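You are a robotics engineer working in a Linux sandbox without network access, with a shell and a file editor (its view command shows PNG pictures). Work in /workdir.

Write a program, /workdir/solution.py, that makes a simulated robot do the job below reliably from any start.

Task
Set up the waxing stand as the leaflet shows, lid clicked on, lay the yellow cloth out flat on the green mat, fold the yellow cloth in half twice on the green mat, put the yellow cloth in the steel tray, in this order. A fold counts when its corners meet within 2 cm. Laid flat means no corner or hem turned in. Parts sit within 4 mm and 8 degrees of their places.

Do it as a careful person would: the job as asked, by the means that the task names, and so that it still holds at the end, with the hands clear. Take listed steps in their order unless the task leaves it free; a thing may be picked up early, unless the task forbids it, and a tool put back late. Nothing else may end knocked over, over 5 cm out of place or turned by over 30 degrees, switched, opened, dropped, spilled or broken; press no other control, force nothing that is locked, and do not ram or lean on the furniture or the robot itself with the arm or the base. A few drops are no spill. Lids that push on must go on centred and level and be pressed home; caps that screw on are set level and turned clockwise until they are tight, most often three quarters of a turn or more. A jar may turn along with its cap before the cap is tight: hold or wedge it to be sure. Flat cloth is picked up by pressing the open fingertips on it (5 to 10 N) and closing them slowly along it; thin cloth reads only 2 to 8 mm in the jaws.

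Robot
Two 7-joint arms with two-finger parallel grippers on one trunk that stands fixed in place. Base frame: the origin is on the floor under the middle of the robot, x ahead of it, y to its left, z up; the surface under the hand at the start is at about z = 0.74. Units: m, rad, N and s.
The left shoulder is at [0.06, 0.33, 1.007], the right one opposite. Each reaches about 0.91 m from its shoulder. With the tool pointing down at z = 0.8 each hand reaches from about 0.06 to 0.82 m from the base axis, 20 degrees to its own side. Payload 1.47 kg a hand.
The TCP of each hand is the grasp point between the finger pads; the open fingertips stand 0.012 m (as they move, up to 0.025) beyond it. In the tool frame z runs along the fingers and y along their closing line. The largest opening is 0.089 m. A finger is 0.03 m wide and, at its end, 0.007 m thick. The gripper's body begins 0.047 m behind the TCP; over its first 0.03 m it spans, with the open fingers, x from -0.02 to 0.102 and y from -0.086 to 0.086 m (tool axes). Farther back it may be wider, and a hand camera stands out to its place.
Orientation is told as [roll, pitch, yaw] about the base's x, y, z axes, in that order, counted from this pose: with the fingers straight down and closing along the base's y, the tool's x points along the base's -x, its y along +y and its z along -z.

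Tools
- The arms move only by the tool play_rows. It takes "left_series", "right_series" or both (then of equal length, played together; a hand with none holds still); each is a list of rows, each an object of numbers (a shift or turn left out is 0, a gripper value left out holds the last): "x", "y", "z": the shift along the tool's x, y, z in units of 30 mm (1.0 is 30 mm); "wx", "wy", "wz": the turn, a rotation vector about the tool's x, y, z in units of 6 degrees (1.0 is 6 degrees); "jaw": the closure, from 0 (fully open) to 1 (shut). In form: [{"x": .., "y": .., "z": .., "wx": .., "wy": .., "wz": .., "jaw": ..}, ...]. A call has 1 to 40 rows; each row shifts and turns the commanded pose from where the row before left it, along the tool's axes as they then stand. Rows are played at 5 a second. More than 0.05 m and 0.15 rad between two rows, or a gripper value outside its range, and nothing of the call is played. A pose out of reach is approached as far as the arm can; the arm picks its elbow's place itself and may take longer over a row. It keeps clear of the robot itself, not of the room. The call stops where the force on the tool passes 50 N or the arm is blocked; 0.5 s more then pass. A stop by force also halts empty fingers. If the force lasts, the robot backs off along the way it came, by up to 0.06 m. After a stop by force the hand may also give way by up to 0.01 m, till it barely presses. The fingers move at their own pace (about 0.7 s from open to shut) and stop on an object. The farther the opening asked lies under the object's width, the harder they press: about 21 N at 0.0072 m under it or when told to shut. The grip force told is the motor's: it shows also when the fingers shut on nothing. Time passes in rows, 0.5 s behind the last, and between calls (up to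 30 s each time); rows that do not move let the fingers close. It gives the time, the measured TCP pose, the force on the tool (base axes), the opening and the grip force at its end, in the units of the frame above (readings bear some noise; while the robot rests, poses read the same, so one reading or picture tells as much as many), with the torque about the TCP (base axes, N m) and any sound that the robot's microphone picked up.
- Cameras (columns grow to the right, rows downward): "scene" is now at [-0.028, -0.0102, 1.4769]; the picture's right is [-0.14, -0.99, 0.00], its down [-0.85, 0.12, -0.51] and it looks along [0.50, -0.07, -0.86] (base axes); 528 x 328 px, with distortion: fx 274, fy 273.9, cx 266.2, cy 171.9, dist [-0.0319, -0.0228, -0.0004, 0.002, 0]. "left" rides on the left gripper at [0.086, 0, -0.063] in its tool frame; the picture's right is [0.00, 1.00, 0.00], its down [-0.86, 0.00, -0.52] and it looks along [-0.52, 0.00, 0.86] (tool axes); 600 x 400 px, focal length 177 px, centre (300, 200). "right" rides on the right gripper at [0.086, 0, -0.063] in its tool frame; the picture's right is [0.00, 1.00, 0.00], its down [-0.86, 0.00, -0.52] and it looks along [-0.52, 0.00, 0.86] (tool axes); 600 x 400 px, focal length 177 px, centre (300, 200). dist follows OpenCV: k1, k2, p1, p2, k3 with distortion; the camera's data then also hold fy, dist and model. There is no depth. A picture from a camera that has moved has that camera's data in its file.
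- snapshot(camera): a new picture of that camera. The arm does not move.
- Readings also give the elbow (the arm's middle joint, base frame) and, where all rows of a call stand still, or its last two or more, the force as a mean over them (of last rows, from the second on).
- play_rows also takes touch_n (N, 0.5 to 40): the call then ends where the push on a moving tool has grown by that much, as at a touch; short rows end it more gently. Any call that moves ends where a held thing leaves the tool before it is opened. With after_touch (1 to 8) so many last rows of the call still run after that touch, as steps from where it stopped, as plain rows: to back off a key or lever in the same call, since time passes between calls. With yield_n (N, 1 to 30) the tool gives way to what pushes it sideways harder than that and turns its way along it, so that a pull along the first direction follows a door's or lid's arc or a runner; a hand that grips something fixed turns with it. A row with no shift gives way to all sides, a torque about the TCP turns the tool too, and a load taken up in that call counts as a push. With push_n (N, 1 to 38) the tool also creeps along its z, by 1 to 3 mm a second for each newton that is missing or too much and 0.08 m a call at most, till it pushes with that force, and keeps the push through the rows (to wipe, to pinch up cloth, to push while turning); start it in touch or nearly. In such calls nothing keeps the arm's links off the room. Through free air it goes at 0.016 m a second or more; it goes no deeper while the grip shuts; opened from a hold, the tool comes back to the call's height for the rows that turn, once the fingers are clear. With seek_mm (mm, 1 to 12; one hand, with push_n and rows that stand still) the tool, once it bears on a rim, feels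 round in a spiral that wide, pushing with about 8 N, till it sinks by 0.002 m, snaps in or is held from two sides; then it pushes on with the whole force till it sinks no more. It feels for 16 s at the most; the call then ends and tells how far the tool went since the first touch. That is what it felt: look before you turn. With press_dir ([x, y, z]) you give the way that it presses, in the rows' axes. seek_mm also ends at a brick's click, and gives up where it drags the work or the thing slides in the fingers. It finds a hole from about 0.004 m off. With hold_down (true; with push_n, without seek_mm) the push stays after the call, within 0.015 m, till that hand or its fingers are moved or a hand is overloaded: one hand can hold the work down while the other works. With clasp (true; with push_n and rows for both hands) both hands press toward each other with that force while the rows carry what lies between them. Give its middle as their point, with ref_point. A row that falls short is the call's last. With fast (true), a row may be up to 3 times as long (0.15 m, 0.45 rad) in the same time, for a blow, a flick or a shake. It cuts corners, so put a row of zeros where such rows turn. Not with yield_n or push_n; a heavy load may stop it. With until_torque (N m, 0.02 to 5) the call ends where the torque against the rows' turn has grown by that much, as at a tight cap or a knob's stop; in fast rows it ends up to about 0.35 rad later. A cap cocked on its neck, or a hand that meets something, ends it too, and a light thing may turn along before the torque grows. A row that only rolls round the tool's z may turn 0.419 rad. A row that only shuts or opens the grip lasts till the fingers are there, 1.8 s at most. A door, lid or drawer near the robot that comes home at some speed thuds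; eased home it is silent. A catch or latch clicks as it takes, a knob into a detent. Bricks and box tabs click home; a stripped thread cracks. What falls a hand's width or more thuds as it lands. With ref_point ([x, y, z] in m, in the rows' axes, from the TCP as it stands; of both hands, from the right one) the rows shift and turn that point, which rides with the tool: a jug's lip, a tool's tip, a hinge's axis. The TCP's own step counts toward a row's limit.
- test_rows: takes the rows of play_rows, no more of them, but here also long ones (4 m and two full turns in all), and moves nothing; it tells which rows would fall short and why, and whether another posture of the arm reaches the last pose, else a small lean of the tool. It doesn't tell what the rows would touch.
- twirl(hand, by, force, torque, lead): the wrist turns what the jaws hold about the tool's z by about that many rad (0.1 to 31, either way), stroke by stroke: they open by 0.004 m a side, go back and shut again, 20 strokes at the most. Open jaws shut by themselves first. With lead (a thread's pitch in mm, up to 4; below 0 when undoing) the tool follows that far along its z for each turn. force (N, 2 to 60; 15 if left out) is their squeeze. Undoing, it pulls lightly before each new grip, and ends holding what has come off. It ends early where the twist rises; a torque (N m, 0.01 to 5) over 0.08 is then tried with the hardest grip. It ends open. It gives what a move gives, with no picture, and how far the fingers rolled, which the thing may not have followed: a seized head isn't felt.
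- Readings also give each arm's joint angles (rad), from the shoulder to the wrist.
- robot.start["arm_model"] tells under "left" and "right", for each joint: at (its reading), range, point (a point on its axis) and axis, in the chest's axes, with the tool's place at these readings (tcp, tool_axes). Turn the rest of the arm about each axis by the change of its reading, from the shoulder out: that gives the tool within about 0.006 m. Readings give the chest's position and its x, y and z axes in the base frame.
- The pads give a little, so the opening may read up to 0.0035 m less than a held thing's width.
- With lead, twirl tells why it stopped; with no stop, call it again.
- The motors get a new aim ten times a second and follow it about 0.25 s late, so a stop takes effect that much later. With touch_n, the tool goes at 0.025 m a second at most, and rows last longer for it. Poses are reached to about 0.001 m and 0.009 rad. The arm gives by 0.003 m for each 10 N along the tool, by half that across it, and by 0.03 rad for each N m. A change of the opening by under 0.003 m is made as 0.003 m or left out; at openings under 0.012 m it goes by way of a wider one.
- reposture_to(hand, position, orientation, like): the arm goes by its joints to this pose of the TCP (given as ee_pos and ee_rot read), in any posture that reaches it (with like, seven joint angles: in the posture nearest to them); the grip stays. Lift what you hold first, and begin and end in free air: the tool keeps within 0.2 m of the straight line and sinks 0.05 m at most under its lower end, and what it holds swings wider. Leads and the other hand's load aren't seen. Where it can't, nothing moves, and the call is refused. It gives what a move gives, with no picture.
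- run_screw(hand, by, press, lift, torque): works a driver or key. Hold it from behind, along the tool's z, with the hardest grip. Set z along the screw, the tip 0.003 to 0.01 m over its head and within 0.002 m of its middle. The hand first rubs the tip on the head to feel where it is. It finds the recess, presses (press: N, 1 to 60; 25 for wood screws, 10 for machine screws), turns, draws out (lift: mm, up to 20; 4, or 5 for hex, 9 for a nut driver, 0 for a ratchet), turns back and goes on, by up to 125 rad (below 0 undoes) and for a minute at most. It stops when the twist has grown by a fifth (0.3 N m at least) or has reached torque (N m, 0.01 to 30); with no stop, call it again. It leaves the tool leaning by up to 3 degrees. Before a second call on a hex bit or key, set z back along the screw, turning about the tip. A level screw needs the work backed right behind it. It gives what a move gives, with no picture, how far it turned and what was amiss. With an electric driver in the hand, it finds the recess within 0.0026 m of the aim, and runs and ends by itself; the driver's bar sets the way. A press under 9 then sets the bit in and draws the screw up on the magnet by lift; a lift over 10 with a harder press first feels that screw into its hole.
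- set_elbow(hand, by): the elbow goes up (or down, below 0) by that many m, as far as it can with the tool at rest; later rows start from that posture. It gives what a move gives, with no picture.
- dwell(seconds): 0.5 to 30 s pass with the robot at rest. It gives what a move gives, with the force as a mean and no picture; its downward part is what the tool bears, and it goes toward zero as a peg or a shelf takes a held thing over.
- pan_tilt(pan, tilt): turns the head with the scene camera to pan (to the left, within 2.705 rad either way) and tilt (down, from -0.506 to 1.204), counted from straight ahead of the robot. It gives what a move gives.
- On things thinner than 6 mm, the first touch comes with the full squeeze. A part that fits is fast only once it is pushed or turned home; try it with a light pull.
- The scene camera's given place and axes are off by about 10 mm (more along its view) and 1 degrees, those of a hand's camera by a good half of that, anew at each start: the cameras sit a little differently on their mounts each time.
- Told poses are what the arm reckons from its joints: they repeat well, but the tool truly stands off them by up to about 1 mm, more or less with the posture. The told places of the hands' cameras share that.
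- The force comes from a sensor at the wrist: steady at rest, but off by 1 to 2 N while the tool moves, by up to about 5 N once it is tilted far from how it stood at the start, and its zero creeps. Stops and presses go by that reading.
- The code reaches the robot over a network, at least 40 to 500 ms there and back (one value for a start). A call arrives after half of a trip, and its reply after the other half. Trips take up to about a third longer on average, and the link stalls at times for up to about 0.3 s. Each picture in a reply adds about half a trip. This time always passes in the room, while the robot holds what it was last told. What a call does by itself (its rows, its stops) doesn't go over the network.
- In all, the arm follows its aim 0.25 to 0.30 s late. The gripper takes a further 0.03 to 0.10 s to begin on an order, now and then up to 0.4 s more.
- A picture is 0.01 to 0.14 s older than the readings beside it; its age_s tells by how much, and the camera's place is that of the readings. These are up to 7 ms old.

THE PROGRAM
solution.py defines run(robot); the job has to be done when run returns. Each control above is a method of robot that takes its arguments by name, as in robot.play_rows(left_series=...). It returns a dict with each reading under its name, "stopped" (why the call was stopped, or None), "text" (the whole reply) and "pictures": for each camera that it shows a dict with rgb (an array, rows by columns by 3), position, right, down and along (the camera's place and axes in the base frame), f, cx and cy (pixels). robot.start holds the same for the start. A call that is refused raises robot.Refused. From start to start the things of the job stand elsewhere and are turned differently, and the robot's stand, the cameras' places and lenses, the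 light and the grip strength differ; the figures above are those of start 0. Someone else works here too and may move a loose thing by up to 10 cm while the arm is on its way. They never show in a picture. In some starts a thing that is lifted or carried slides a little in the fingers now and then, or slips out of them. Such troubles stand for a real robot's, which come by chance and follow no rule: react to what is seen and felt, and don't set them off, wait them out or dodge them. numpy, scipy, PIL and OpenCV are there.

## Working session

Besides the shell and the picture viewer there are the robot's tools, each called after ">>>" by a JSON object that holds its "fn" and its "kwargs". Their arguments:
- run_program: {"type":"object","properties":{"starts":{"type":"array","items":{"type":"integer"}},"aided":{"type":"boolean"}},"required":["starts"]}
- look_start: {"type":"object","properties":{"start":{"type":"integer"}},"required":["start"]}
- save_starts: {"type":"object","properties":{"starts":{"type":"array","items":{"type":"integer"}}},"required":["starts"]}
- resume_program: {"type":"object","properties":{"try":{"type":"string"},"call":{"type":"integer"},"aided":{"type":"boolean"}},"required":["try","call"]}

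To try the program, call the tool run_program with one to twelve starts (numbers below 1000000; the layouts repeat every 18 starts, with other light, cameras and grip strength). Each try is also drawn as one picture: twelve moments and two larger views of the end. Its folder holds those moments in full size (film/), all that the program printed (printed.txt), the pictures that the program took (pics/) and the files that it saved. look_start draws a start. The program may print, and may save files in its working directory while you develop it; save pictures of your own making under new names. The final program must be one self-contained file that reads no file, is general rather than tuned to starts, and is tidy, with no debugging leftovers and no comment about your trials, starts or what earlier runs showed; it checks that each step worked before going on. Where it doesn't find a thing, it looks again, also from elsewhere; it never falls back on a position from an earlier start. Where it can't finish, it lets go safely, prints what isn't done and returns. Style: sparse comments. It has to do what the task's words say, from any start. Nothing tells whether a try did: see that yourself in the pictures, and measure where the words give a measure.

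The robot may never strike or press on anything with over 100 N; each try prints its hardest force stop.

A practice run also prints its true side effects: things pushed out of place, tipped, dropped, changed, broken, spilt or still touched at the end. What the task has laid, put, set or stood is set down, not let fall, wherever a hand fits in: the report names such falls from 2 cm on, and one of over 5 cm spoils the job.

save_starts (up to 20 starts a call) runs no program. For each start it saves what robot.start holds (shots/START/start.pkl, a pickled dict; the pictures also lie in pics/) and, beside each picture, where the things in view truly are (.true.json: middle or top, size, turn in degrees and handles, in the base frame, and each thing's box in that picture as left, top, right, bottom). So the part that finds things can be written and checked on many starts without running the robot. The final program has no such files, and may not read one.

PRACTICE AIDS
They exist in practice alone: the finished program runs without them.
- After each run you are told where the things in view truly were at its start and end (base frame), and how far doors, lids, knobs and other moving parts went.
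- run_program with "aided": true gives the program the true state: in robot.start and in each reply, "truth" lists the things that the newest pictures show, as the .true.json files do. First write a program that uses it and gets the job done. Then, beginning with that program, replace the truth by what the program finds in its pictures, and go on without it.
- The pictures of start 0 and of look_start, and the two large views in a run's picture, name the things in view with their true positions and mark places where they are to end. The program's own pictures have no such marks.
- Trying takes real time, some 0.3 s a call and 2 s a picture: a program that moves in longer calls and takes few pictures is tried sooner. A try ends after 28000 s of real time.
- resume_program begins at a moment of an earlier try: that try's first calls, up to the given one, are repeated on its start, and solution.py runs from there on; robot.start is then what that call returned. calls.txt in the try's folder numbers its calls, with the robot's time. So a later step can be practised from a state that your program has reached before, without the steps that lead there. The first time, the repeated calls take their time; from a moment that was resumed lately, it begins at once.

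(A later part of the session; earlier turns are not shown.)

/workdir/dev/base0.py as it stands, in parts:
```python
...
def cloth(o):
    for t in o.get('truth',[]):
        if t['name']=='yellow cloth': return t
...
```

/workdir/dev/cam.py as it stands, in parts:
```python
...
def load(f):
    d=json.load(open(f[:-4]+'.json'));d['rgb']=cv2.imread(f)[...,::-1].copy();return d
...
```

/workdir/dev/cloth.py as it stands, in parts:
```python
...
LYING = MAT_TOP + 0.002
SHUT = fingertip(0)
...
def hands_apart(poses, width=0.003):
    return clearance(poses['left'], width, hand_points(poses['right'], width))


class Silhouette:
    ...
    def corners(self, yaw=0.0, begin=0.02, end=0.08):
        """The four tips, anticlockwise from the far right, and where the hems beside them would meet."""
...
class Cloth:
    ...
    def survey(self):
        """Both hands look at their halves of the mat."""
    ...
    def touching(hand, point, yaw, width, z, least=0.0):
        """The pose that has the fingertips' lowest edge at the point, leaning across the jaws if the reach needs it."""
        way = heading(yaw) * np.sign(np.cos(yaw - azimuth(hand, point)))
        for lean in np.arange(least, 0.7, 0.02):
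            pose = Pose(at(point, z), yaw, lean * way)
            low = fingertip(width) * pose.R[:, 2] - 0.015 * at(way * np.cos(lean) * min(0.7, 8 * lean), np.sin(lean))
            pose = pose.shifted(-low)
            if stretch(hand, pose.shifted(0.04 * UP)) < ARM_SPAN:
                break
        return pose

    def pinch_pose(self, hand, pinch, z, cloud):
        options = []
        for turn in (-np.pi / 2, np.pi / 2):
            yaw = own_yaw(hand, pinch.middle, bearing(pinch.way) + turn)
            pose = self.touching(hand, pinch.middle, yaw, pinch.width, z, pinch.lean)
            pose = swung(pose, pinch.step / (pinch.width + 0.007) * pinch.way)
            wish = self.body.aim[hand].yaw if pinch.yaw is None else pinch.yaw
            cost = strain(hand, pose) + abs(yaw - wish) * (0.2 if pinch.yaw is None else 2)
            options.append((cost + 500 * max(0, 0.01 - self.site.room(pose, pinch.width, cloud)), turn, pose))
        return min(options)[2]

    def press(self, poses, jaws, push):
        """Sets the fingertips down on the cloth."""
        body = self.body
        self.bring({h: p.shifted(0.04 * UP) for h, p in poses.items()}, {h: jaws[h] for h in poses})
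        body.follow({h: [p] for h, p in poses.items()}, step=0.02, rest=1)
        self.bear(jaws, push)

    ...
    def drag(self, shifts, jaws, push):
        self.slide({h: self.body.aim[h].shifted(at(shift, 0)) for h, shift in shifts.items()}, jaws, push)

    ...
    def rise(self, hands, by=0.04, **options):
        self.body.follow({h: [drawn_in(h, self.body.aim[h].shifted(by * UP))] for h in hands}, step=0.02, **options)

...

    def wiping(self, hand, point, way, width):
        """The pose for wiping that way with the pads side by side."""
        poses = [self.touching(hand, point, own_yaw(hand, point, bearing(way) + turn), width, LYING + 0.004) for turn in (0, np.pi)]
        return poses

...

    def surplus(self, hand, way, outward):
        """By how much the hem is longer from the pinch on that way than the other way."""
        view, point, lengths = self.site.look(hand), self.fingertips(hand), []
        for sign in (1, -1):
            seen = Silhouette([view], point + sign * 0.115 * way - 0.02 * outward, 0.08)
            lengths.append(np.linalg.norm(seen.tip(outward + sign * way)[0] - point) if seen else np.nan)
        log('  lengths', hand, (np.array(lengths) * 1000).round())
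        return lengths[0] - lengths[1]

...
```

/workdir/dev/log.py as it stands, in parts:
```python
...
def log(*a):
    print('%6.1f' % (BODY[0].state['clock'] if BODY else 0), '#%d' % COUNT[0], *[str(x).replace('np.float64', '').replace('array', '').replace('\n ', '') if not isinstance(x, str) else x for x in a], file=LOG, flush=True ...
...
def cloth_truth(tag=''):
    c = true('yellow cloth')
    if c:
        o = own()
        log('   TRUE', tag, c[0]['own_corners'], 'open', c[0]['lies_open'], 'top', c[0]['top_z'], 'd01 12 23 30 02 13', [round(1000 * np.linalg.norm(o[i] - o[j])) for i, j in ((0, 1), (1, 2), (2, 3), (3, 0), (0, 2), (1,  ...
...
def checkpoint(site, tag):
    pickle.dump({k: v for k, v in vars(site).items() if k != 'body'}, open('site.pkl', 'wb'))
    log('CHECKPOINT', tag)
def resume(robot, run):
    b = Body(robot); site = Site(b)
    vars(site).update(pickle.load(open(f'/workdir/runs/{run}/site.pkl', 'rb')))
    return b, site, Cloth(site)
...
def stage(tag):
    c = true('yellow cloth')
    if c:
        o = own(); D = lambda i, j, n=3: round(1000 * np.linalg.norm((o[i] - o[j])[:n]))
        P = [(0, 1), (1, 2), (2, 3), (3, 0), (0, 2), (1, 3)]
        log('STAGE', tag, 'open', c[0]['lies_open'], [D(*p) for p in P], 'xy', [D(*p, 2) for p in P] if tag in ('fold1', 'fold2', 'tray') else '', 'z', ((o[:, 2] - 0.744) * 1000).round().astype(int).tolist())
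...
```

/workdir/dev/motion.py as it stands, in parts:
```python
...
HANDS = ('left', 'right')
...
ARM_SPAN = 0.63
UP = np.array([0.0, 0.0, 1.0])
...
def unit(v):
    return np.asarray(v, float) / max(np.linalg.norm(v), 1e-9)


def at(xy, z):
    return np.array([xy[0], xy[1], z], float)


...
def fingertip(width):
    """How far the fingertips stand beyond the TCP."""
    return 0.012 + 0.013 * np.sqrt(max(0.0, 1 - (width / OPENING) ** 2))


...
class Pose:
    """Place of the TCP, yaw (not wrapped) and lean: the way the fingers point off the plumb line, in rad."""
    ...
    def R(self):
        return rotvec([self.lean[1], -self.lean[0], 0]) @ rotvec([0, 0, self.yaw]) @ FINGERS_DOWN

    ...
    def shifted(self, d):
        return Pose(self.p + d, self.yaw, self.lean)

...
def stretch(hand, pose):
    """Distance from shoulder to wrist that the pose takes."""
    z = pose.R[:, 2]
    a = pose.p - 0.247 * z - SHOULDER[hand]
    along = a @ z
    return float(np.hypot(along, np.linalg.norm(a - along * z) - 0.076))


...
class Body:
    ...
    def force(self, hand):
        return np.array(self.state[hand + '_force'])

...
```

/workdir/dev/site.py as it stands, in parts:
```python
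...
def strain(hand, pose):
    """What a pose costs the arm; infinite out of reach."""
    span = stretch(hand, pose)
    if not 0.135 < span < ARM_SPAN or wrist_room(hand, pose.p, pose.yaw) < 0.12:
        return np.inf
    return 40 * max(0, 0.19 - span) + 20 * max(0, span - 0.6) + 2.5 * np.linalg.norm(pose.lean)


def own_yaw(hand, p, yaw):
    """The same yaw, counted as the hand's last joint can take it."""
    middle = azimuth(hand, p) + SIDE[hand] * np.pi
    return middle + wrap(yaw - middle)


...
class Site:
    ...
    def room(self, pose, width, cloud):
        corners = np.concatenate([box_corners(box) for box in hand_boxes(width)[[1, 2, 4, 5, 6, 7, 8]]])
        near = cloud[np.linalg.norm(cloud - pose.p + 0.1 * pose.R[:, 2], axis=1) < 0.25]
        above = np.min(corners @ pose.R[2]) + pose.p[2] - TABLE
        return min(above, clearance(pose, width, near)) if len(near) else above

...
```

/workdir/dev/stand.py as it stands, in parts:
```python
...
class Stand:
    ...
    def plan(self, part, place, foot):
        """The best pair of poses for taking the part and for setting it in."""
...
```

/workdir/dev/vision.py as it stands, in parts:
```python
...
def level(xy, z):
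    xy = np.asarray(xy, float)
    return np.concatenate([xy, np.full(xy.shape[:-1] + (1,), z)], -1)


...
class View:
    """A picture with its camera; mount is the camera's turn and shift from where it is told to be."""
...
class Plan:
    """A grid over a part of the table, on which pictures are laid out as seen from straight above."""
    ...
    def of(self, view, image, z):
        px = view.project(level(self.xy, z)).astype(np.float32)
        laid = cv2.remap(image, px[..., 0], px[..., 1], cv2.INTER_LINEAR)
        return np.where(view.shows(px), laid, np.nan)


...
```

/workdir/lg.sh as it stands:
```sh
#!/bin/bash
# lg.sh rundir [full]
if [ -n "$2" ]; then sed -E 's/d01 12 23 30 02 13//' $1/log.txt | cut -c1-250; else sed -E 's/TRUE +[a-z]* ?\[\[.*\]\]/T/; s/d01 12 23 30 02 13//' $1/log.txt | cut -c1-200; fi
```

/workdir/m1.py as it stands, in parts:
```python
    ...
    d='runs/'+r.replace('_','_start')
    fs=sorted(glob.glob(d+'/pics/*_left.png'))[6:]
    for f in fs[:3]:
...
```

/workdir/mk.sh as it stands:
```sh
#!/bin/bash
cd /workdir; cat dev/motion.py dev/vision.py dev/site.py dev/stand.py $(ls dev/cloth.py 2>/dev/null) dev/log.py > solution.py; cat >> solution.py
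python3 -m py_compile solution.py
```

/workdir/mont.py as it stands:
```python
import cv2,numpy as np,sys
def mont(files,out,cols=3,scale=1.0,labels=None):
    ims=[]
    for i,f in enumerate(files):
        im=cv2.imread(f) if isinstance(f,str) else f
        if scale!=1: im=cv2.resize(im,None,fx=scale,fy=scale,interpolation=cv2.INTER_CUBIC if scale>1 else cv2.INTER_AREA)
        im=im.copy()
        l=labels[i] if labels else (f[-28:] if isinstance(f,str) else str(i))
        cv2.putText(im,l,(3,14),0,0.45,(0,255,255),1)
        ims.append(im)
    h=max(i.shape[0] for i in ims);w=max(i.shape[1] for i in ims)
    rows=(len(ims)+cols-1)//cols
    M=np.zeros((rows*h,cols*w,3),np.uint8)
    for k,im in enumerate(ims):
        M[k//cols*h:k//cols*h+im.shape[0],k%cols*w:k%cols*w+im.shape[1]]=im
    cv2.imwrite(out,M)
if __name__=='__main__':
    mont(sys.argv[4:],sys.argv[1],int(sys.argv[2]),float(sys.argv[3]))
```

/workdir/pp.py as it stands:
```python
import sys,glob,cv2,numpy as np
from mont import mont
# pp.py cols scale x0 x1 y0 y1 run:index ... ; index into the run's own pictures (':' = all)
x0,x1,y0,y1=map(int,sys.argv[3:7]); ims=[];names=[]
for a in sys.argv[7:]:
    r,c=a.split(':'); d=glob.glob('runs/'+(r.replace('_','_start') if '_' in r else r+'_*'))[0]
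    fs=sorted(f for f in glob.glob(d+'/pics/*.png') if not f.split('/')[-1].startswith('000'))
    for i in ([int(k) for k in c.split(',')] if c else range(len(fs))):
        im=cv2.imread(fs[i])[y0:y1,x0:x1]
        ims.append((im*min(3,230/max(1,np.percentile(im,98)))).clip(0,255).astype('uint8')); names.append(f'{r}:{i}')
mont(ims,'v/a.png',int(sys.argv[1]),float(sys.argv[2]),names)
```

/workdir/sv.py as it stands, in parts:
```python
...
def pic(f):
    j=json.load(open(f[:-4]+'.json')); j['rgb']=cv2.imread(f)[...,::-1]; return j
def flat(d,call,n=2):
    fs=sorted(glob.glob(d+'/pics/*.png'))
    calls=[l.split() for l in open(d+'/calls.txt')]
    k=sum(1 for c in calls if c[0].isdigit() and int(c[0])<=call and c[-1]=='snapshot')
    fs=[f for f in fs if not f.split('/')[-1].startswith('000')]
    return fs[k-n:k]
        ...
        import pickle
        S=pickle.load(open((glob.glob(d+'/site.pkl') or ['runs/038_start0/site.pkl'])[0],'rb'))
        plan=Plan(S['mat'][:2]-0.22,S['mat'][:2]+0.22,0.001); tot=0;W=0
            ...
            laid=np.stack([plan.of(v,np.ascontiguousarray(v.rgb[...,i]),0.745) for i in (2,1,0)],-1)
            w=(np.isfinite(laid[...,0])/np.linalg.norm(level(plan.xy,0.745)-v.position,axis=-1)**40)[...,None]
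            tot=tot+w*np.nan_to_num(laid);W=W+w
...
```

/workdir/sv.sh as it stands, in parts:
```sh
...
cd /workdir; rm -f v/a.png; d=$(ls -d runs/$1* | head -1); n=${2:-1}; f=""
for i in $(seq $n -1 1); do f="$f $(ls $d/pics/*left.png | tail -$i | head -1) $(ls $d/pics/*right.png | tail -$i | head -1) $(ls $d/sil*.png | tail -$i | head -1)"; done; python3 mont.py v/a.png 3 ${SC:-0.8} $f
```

View /workdir/v/a.png

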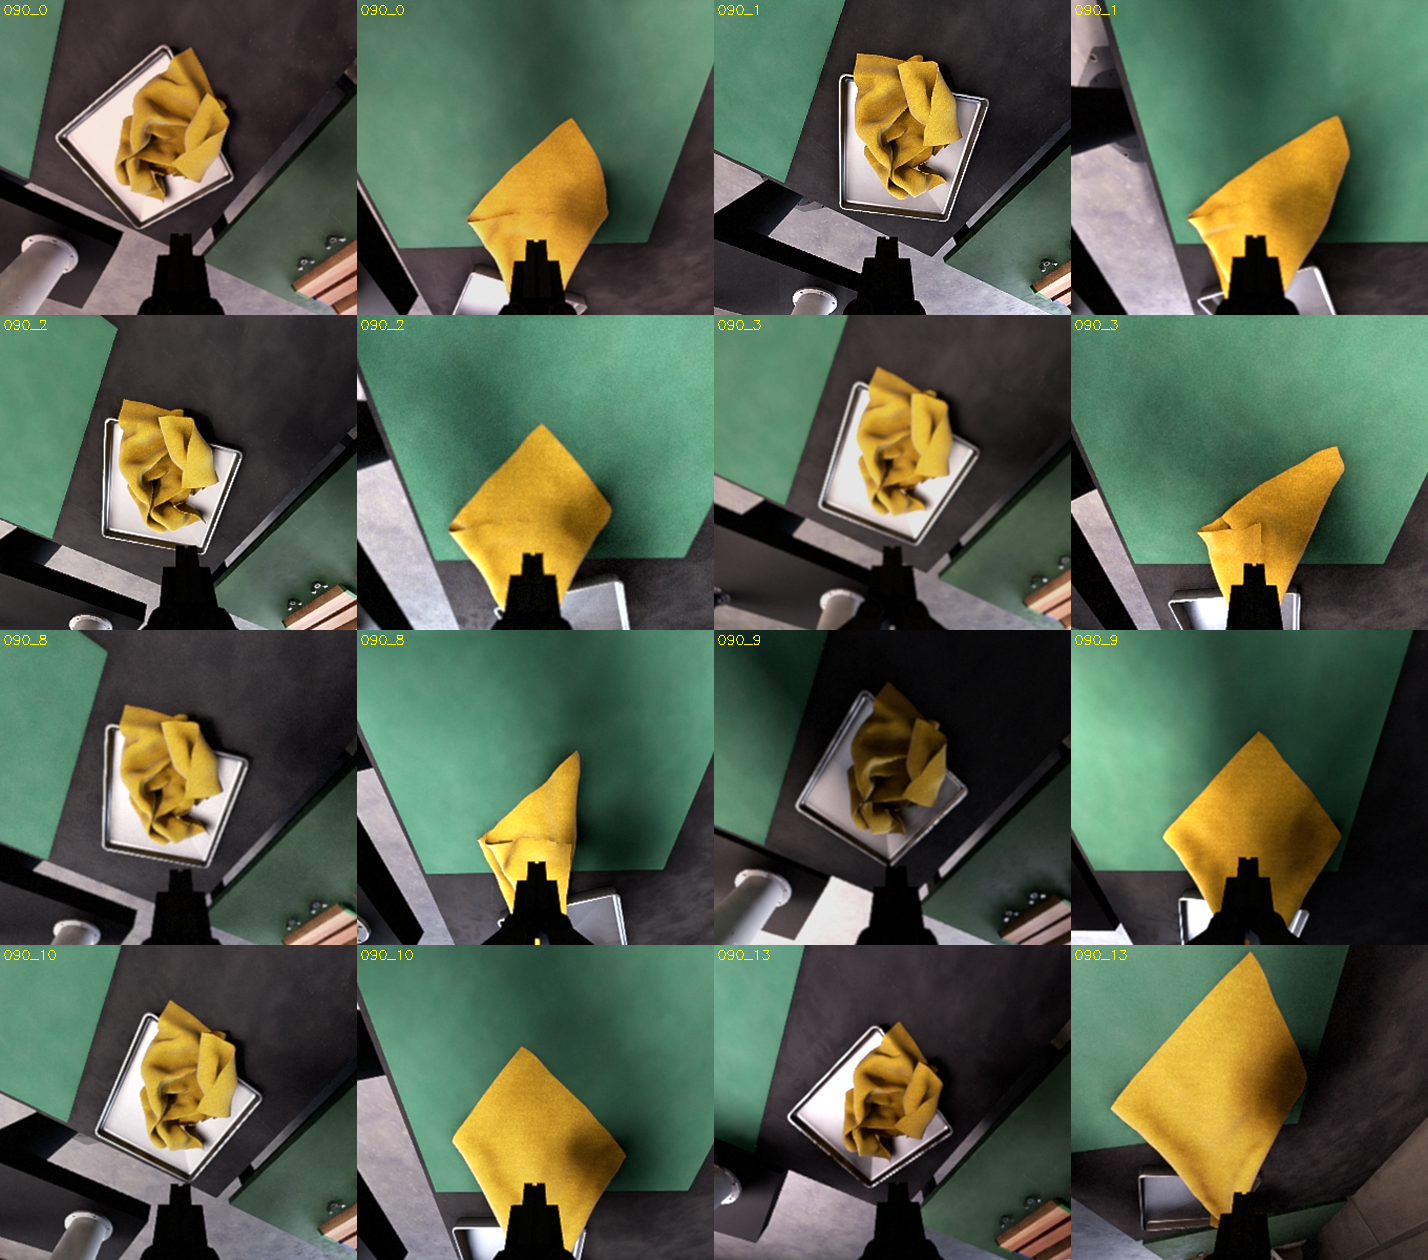

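```bash
cd /workdir; python3 - <<'E'
s=open('dev/cloth.py').read()
i=s.index("    def wiping("); j=s.index("    def surplus(")
s=s[:i]+'''    def pull(self, points, shifts, push=15):
        """Presses on the cloth at two points and draws them apart."""
        cloud, options = self.site.cloud(), {}
        for hand, point in points.items():
            poses = [self.touching(hand, point, own_yaw(hand, point, yaw), 0, LYING + 0.004) for yaw in np.arange(8) * np.pi / 4]
            options[hand] = [(strain(hand, p) + 500 * max(0, 0.015 - self.site.room(p, 0, cloud)) + 0.2 * abs(p.yaw - self.body.aim[hand].yaw), p) for p in poses]
        cost, _, poses = min((a + b + 500 * max(0, 0.03 - hands_apart({'left': p, 'right': q})), id(p) + id(q), {'left': p, 'right': q})
                             for a, p in options['left'] for b, q in options['right'] if a + b < 20)
        log('pull', round(cost, 2), [(round(p.yaw, 2), p.lean.round(2)) for p in poses.values()])
        self.press(poses, {h: 1 for h in HANDS}, push)
        for k in range(3):
            self.drag({h: s / 3 for h, s in shifts.items()}, {h: [1] * 2 for h in HANDS}, push)
            log('  force', self.body.force('left'), self.body.force('right')); cloth_truth()
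        self.rise(HANDS); cloth_truth()

'''+s[j:]
i=s.index("        for lean in np.arange(least, 0.7, 0.02):"); j=s.index("    def pinch_pose(")
s=s[:i]+'''        if stretch(hand, Pose(at(point, z + SHUT), yaw)) < 0.17:
            way = -way
        for lean in np.arange(least, 0.7, 0.02):
            pose = Pose(at(point, z), yaw, lean * way)
            low = fingertip(width) * pose.R[:, 2] - 0.015 * at(way * np.cos(lean) * min(0.7, 8 * lean), np.sin(lean))
            pose = pose.shifted(-low)
            if 0.17 < stretch(hand, pose) and stretch(hand, pose.shifted(0.04 * UP)) < ARM_SPAN:
                break
        return pose

'''+s[j:]
open('dev/cloth.py','w').write(s)
E
cat > dev/run_x.py <<'E'
@guarded
def run(robot):
    b,site,c=resume(robot,'090_start9'); checkpoint(site,'')
    seen=c.survey()
    tips,m=seen.corners(); mid=m.mean(0)
    P=lambda i,d=0.027: m[i]+d*unit(mid-m[i])
    c.pull({'left':P(0,0.04),'right':P(3)},{'left':np.array([0.03,0]),'right':np.array([-0.012,0])},18)
    seen=c.survey(); stage('pull')
    tips,m=seen.corners(); mid=m.mean(0)
    c.pull({'left':P(1,0.04),'right':P(2)},{'left':np.array([0.03,0]),'right':np.array([-0.012,0])},18)
    seen=c.survey(); stage('pull')
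    tips,m=seen.corners(); mid=m.mean(0)
    c.pull({'left':P(2),'right':P(3)},{'left':np.array([0,0.015]),'right':np.array([0,-0.015])},18)
    seen=c.survey(); stage('pull')
E
./mk.sh < dev/run_x.py
```

```text
(no output)
```

>>> {"fn": "resume_program", "kwargs": {"try": "090_start9", "call": 209, "aided": true}}

```text
start 9: the program ran to its end; ended at 455 s after 40 calls; force stops 12, the hardest at 50 N; side effects: none; picture: runs/093_start9/film.png
truly, at the start (base frame, m): wax pot middle [0.485, 0.148, 0.769], turned -152.0 degrees; felt dauber middle [0.293, 0.392, 0.777], turned 164.0 degrees; billet rest middle [0.426, 0.244, 0.767], turned 126.0 degrees; billet rest middle [0.558, 0.216, 0.767], turned 167.0 degrees; sample billet middle [0.392, 0.393, 0.752], turned 78.0 degrees; pot lid middle [0.371, 0.15, 0.748], turned 165.0 degrees; yellow cloth middle [0.448, -0.466, 0.763], its own corners [[0.429, -0.427, 0.745], [0.38, -0.544, 0.774], [0.447, -0.49, 0.774], [0.566, -0.39, 0.741]], 28% lying open; green mat top [0.385, -0.105, 0.743], turned -90.0 degrees; leaflet middle [0.729, 0.172, 0.873], turned -80.0 degrees; steel tray middle [0.418, -0.461, 0.752], turned -98.0 degrees
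truly, at the end (base frame, m): wax pot middle [0.485, 0.148, 0.769], turned -152.0 degrees; felt dauber middle [0.293, 0.392, 0.777], turned 164.0 degrees; billet rest middle [0.426, 0.244, 0.767], turned 126.0 degrees; billet rest middle [0.558, 0.216, 0.767], turned 167.0 degrees; sample billet middle [0.392, 0.393, 0.752], turned 78.0 degrees; pot lid middle [0.371, 0.15, 0.748], turned 165.0 degrees; yellow cloth middle [0.406, -0.125, 0.746], its own corners [[0.268, 0.025, 0.744], [0.25, -0.263, 0.749], [0.554, -0.288, 0.751], [0.56, 0.023, 0.744]], 89% lying open; green mat top [0.385, -0.105, 0.743], turned -90.0 degrees; wax tray top [0.418, -0.461, 0.744], turned -98.0 degrees; steel tray middle [0.418, -0.461, 0.752], turned -98.0 degrees; leaflet middle [0.729, 0.172, 0.873], turned -80.0 degrees
```

```bash
cd /workdir; ./lg.sh runs/093_start9 | cut -c1-200; python3 pp.py 4 0.6 0 600 0 400 093:
```

```text
 399.7 #0 CHECKPOINT 
 401.3 #3 survey 0.902 True blunt [7. 2. 7. 5.] sides [312. 282. 296. 291.]
 401.3 #3    T open 0.88 top 0.76  [290, 287, 310, 285, 406, 421]
 401.3 #3 pull 2.27 [(1.57, ([-0.  , -0.22])), (-2.36, ([-0.08, -0.08]))]
 410.3 #7    >> play_rows ['stopped in row 4 (right hand): the force on the tool passed its limit at 50 N (the readings are from after the stop); the commanded pose is now the measured one']
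 411.3 #8    >> play_rows ['stopped in row 3 (right hand): the force on the tool passed its limit at 50 N (the readings are from after the stop); the commanded pose is now the measured one']
 412.3 #9    >> play_rows ['stopped in row 3 (right hand): the force on the tool passed its limit at 50 N (the readings are from after the stop); the commanded pose is now the measured one']
 413.4 #10    >> play_rows ['stopped in row 3 (right hand): the force on the tool passed its limit at 50 N (the readings are from after the stop); the commanded pose is now the measured one']
 413.4 #10   force [0.1 1.  1.4] [ 0.2 -0.4  0.6]
 413.4 #10    T open 0.88 top 0.761  [289, 297, 312, 284, 419, 417]
 414.8 #11    >> play_rows ['stopped in row 4 (right hand): the force on the tool passed its limit at 50 N (the readings are from after the stop); the commanded pose is now the measured one']
 414.8 #11   force [-1.   0.3  2.1] [ 1.7  2.  15.8]
 414.8 #11    T open 0.88 top 0.762  [285, 307, 314, 284, 423, 417]
 416.1 #12    >> play_rows ['left hand out of reach, approached as far as the arm can: row 1 (row 1: the arm is stretched; short by 0.004 m and 0.0 rad)', 'stopped in row 2 (right hand): the force on 
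 416.1 #12   force [0.  0.1 1.6] [-0.4  0.5  6.1]
 416.1 #12    T open 0.88 top 0.762  [285, 308, 313, 284, 423, 417]
 417.5 #13    T open 0.88 top 0.762  [284, 308, 312, 284, 423, 417]
 423.6 #17 survey 0.903 True blunt [7. 2. 9. 3.] sides [313. 277. 290. 311.]
 423.6 #17    T open 0.88 top 0.762  [284, 308, 312, 284, 423, 417]
 423.6 #17 STAGE pull open 0.88 [284, 308, 312, 284, 423, 417] xy  z [0, 4, 7, 0]
 423.6 #17 pull 0.0 [(1.57, ([-0., -0.])), (-1.57, ([-0.,  0.]))]
 427.0 #18    elbow left -0.1 play_rows
 433.1 #22   force [-11.4   2.7  17.4] [ 3.4 -6.5 18.7]
 433.1 #22    T open 0.88 top 0.763  [284, 308, 310, 288, 422, 419]
 434.5 #23   force [-12.4   0.5  16.9] [ 7.6 -4.3 18.2]
 434.5 #23    T open 0.9 top 0.762  [284, 308, 308, 296, 422, 424]
 435.9 #24   force [-13.3   0.9  18.4] [10.1 -4.3 16.6]
 435.9 #24    T open 0.9 top 0.762  [284, 307, 308, 297, 421, 425]
 437.0 #25    T open 0.89 top 0.765  [285, 307, 311, 292, 423, 421]
 440.0 #28 survey 0.918 True blunt [7. 3. 8. 3.] sides [312. 287. 289. 310.]
 440.0 #28    T open 0.89 top 0.765  [285, 307, 311, 292, 423, 421]
 440.0 #28 STAGE pull open 0.89 [285, 307, 311, 292, 423, 421] xy  z [0, 4, 7, 0]
 440.0 #28 pull 1.1 [(1.57, ([-0., -0.])), (-2.36, ([-0.1, -0.1]))]
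 445.8 #31    >> play_rows ['stopped in row 4 (right hand): the force on the tool passed its limit at 50 N (the readings are from after the stop); the commanded pose is now the measured one']
 446.9 #32    >> play_rows ['stopped in row 3 (right hand): the force on the tool passed its limit at 50 N (the readings are from after the stop); the commanded pose is now the measured one']
 447.6 #33    >> play_rows ['stopped in row 1 (right hand): the force on the tool passed its limit at 50 N (the readings are from after the stop); the commanded pose is now the measured one']
 448.7 #34    >> play_rows ['stopped in row 4 (right hand): the force on the tool passed its limit at 50 N (the readings are from after the stop); the commanded pose is now the measured one']
 448.7 #34   force [-0.2  1.1  1.9] [1.  0.3 1.1]
 448.7 #34    T open 0.9 top 0.762  [287, 306, 311, 289, 421, 422]
 449.8 #35    >> play_rows ['stopped in row 3 (right hand): the force on the tool passed its limit at 50 N (the readings are from after the stop); the commanded pose is now the measured one']
 449.8 #35   force [-0.5  1.   2.2] [0.4 0.8 1.3]
 449.8 #35    T open 0.9 top 0.762  [288, 306, 311, 289, 421, 423]
 450.9 #36    >> play_rows ['stopped in row 3 (right hand): the force on the tool passed its limit at 50 N (the readings are from after the stop); the commanded pose is now the measured one']
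 450.9 #36   force [-0.2  0.8  1.3] [-0.6 -0.7  3.1]
 450.9 #36    T open 0.9 top 0.763  [288, 306, 311, 288, 421, 423]
 452.2 #37    T open 0.89 top 0.766  [289, 305, 311, 292, 424, 422]
 455.0 #40 survey 0.918 True blunt [6. 3. 9. 3.] sides [313. 286. 292. 308.]
 455.0 #40    T open 0.89 top 0.766  [289, 305, 311, 292, 424, 422]
 455.0 #40 STAGE pull open 0.89 [289, 305, 311, 292, 424, 422] xy  z [0, 5, 7, 0]
```

```bash
cd /workdir; cat > sr.py <<'E'
import sys,glob,cv2,pickle,numpy as np
from mont import mont
from sv import *
# sr.py cols scale run ... ; every survey pair of a (resumed) run, laid flat
def lay(d,fs):
    S=pickle.load(open(d+'/site.pkl','rb')); plan=Plan(S['mat'][:2]-0.22,S['mat'][:2]+0.22,0.001); tot=0;W=0
    for f in fs:
        cam=f.split('_')[-1][:-4]; v=View(pic(f),S['mounts'].get(cam,np.zeros(6)))
        laid=np.stack([plan.of(v,np.ascontiguousarray(v.rgb[...,i]),0.745) for i in (2,1,0)],-1)
        w=(np.isfinite(laid[...,0])/np.linalg.norm(level(plan.xy,0.745)-v.position,axis=-1)**40)[...,None]
        tot=tot+w*np.nan_to_num(laid);W=W+w
    im=(tot/np.maximum(W,1e-9))[::-1,::-1]
    return np.ascontiguousarray(np.clip(im*220/np.percentile(im,97),0,255).astype(np.uint8))
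ims=[];names=[]
for a in sys.argv[3:]:
    r,_,sel=a.partition(':'); d=glob.glob('runs/'+(r.replace('_','_start') if '_' in r else r+'_*'))[0]
    fs=sorted(f for f in glob.glob(d+'/pics/*.png') if not f.split('/')[-1].startswith('000'))
    n=lambda f:int(f.split('/')[-1].split('_')[0])
    pairs=[(f,g) for f,g in zip(fs,fs[1:]) if f.endswith('left.png') and g.endswith('right.png') and n(g)==n(f)+1 and abs(pic(f)['position'][2]-1.02)<0.03 and abs(pic(g)['position'][2]-1.02)<0.03]
    for k in ([int(k) for k in sel.split(',')] if sel else range(len(pairs))):
        if -len(pairs)<=k<len(pairs): ims.append(lay(d,pairs[k])); names.append(f'{r}:{k}')
mont(ims,'v/a.png',int(sys.argv[1]),float(sys.argv[2]),names)
E
python3 sr.py 4 0.8 093
```

```text
(no output)
```

View /workdir/v/a.png

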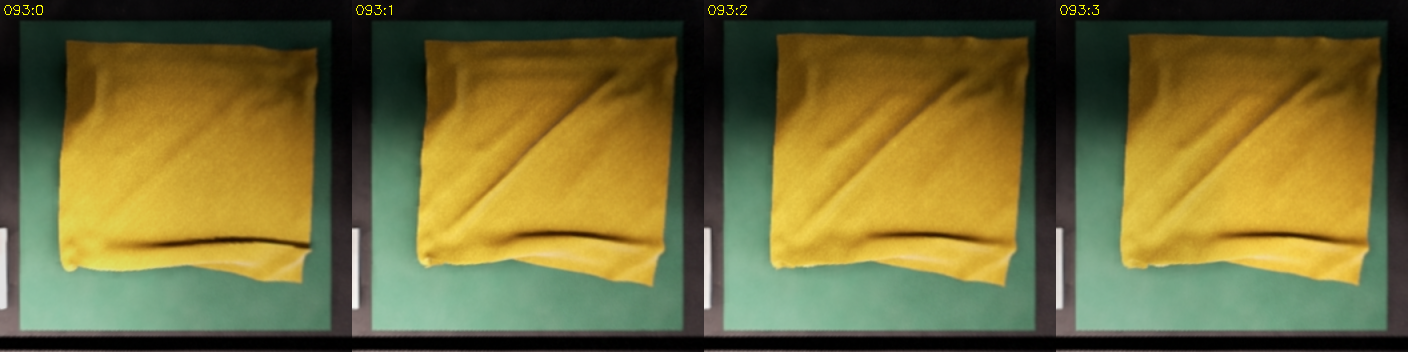

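```bash
cd /workdir; wc -l dev/*.py; cat dev/motion.py
```

```text
    77 dev/base0.py
    21 dev/cal29.py
     6 dev/cam.py
   637 dev/cloth.py
   452 dev/cloth_v1.py
   521 dev/cloth_v2.py
   548 dev/cloth_v3.py
   553 dev/cloth_v4.py
   121 dev/dbg.py
    13 dev/lay.py
    89 dev/log.py
   224 dev/motion.py
    16 dev/off.py
    15 dev/run_cloth.py
    19 dev/run_flat.py
    23 dev/run_spread.py
     7 dev/run_stand.py
     6 dev/run_var.py
    14 dev/run_x.py
   180 dev/site.py
   314 dev/stand.py
    17 dev/sum.py
    38 dev/t_cal.py
    21 dev/t_over.py
    22 dev/t_parts.py
    17 dev/t_tray.py
   232 dev/vision.py
  4203 total
import copy

import numpy as np
import cv2
from scipy import ndimage
from scipy.optimize import least_squares
from scipy.spatial.transform import Rotation

HANDS = ('left', 'right')
SIDE = {'left': 1, 'right': -1}
SHOULDER = {h: np.array([0.06, 0.33 * s, 1.007]) for h, s in SIDE.items()}
FINGERS_DOWN = np.diag([-1.0, 1.0, -1.0])
OPENING = 0.089
ARM_SPAN = 0.63
UP = np.array([0.0, 0.0, 1.0])


class Trouble(Exception):
    pass


def rotvec(v):
    return Rotation.from_rotvec(v).as_matrix()


def heading(a):
    return np.array([np.cos(a), np.sin(a)])


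def bearing(v):
    return float(np.arctan2(v[1], v[0]))


def wrap(a, period=2 * np.pi):
    return (a + period / 2) % period - period / 2


def unit(v):
    return np.asarray(v, float) / max(np.linalg.norm(v), 1e-9)


def at(xy, z):
    return np.array([xy[0], xy[1], z], float)


def jaw_for(width):
    return float(np.clip(1 - width / OPENING, 0, 1))


def fingertip(width):
    """How far the fingertips stand beyond the TCP."""
    return 0.012 + 0.013 * np.sqrt(max(0.0, 1 - (width / OPENING) ** 2))


def hand_boxes(width):
    """The gripper as boxes in the tool frame, each by two opposite corners; the first six are in its camera's view."""
    pad, tip = width / 2, fingertip(width)
    half = np.array([[(-0.015, pad, tip - 0.04), (0.015, pad + 0.008, tip)],
                     [(-0.016, pad, tip - 0.065), (0.016, pad + 0.021, tip - 0.038)],
                     [(-0.02, pad * 0.8, -0.06), (0.02, 0.052 + 0.4 * width, tip - 0.056)]])
    rest = [[(-0.04, -0.056, -0.3), (0.04, 0.056, -0.045)], [(0.03, -0.025, -0.1), (0.115, 0.025, -0.052)],
            [(-0.06, -0.03, -0.12), (0, 0.03, -0.075)]]
    return np.sort(np.concatenate([half, half * [1, -1, 1], rest]), axis=1)


def box_corners(box):
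    return np.array(np.meshgrid(*box.T)).reshape(3, -1).T


def hand_points(pose, width):
    """Points along the edges of the gripper's boxes."""
    points = []
    for box in hand_boxes(width):
        corners = box_corners(box)
        for i, j in zip(*np.nonzero(np.triu((corners[:, None] != corners).sum(-1) == 1))):
            points += list(np.linspace(corners[i], corners[j], 2 + int(np.linalg.norm(corners[i] - corners[j]) / 0.03)))
    return np.unique(points, axis=0) @ pose.R.T + pose.p


def clearance(pose, width, points):
    """The least distance of the gripper from a cloud of points."""
    local = ((points - pose.p) @ pose.R)[:, None]
    boxes = hand_boxes(width)
    outside = np.maximum(boxes[:, 0] - local, local - boxes[:, 1])
    return float(np.min(np.linalg.norm(np.maximum(outside, 0), axis=-1) + np.minimum(outside.max(-1), 0)))


class Pose:
    """Place of the TCP, yaw (not wrapped) and lean: the way the fingers point off the plumb line, in rad."""

    def __init__(self, p, yaw, lean=(0.0, 0.0)):
        self.p, self.yaw, self.lean = np.array(p, float), float(yaw), np.array(lean, float)

    @property
    def R(self):
        return rotvec([self.lean[1], -self.lean[0], 0]) @ rotvec([0, 0, self.yaw]) @ FINGERS_DOWN

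    @staticmethod
    def of(p, R, near):
        z = R[:, 2]
        lean = unit(z[:2]) * np.arccos(np.clip(-z[2], -1, 1))
        flat = rotvec([-lean[1], lean[0], 0]) @ R @ FINGERS_DOWN
        return Pose(p, near + wrap(bearing(flat[:2, 0]) - near), lean)

    def shifted(self, d):
        return Pose(self.p + d, self.yaw, self.lean)

    def raised(self, z):
        return Pose(at(self.p, z), self.yaw, self.lean)

    def toward(self, other, t):
        return Pose(self.p + t * (other.p - self.p), self.yaw + t * (other.yaw - self.yaw),
                    self.lean + t * (other.lean - self.lean))


def azimuth(hand, p):
    return bearing(np.asarray(p)[:2] - SHOULDER[hand][:2])


def stretch(hand, pose):
    """Distance from shoulder to wrist that the pose takes."""
    z = pose.R[:, 2]
    a = pose.p - 0.247 * z - SHOULDER[hand]
    along = a @ z
    return float(np.hypot(along, np.linalg.norm(a - along * z) - 0.076))


def wrist_room(hand, p, yaw):
    """How far the last joint stays from its ends, in rad."""
    return np.pi - 0.09 - abs(SIDE[hand] * (yaw - azimuth(hand, p)) - np.pi)


def reaching(hand, p, yaw, way=None, most=0.9):
    """The pose at p that leans no more than the reach needs."""
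    way = heading(azimuth(hand, p)) if way is None else way
    for lean in np.arange(0, most + 0.01, 0.02):
        pose = Pose(p, yaw, lean * way)
        if stretch(hand, pose) <= ARM_SPAN:
            break
    return pose


class Body:
    """Moves the arms and keeps the newest readings."""

    def __init__(self, robot):
        self.robot = robot
        self.state = dict(robot.start)
        self.aim = {h: self.pose(h) for h in HANDS}
        self.snaps = 0

    def call(self, name, **args):
        reply = getattr(self.robot, name)(**args)
        self.state.update({k: v for k, v in reply.items() if k != 'pictures'})
        self.snaps += any(line.startswith('heard') and ('snap' in line or 'click' in line)
                          for line in reply['text'].splitlines())
        return reply

    def pose(self, hand):
        p = np.array(self.state[hand + '_ee_pos'])
        R = Rotation.from_euler('xyz', self.state[hand + '_ee_rot']).as_matrix() @ FINGERS_DOWN
        near = azimuth(hand, p) + SIDE[hand] * (self.state[hand + '_joint angles'][6] + np.pi)
        return Pose.of(p, R, near)

    def width(self, hand):
        return self.state[hand + '_gripper_width']

    def force(self, hand):
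        return np.array(self.state[hand + '_force'])

    @staticmethod
    def rows_through(poses):
        rows = []
        for a, b in zip(poses, poses[1:]):
            shift = a.R.T @ (b.p - a.p) / 0.03
            turn = Rotation.from_matrix(a.R.T @ b.R).as_rotvec() / np.radians(6)
            rows.append(dict(zip(('x', 'y', 'z', 'wx', 'wy', 'wz'), map(float, (*shift, *turn)))))
        return rows

    def steps(self, routes, step):
        tracks = {h: [self.aim[h]] for h in routes}
        for leg in zip(*routes.values()):
            legs = {h: (tracks[h][-1], b) for h, b in zip(routes, leg)}
            n = max(max(np.linalg.norm(b.p - a.p) / step,
                        np.hypot(b.yaw - a.yaw, np.linalg.norm(b.lean - a.lean)) / 0.135)
                    for a, b in legs.values())
            n = max(1, int(np.ceil(n - 1e-6)))
            for h, (a, b) in legs.items():
                tracks[h] += [a.toward(b, (i + 1) / n) for i in range(n)]
        return tracks

    def follow(self, routes, step=0.045, jaw=None, rest=0, **options):
        """Takes the hands through their lists of poses; tells whether they got to the end."""
        tracks = self.steps(routes, step)
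        for track in tracks.values():
            track += [track[-1]] * rest
        count = len(next(iter(tracks.values()))) - 1
        for i in range(0, count, 40):
            series = {}
            for h, track in tracks.items():
                rows = series[h + '_series'] = self.rows_through(track[i:i + 41])
                closure = jaw.get(h) if isinstance(jaw, dict) else jaw
                if closure is not None:
                    rows[0]['jaw'] = float(closure)
            reply = self.call('play_rows', **series, **options)
            arrived = not reply['stopped']
            for h, track in tracks.items():
                goal, now = track[min(i + 40, count)], self.pose(h)
                near = np.linalg.norm(now.p - goal.p) < 0.004 and np.linalg.norm(now.R - goal.R) < 0.06
                self.aim[h] = goal if near and not reply['stopped'] else now
                arrived = arrived and near
            if not arrived:
                return False
        return True

    def go(self, hand, *poses, **options):
        return self.follow({hand: poses}, **options)

    def grip(self, hands, closures, **options):
        rows = [{'jaw': float(c)} for c in closures]
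        reply = self.call('play_rows', **{h + '_series': rows for h in hands}, **options)
        if 'push_n' in options:
            self.aim.update({h: self.pose(h) for h in hands})
        return reply
```

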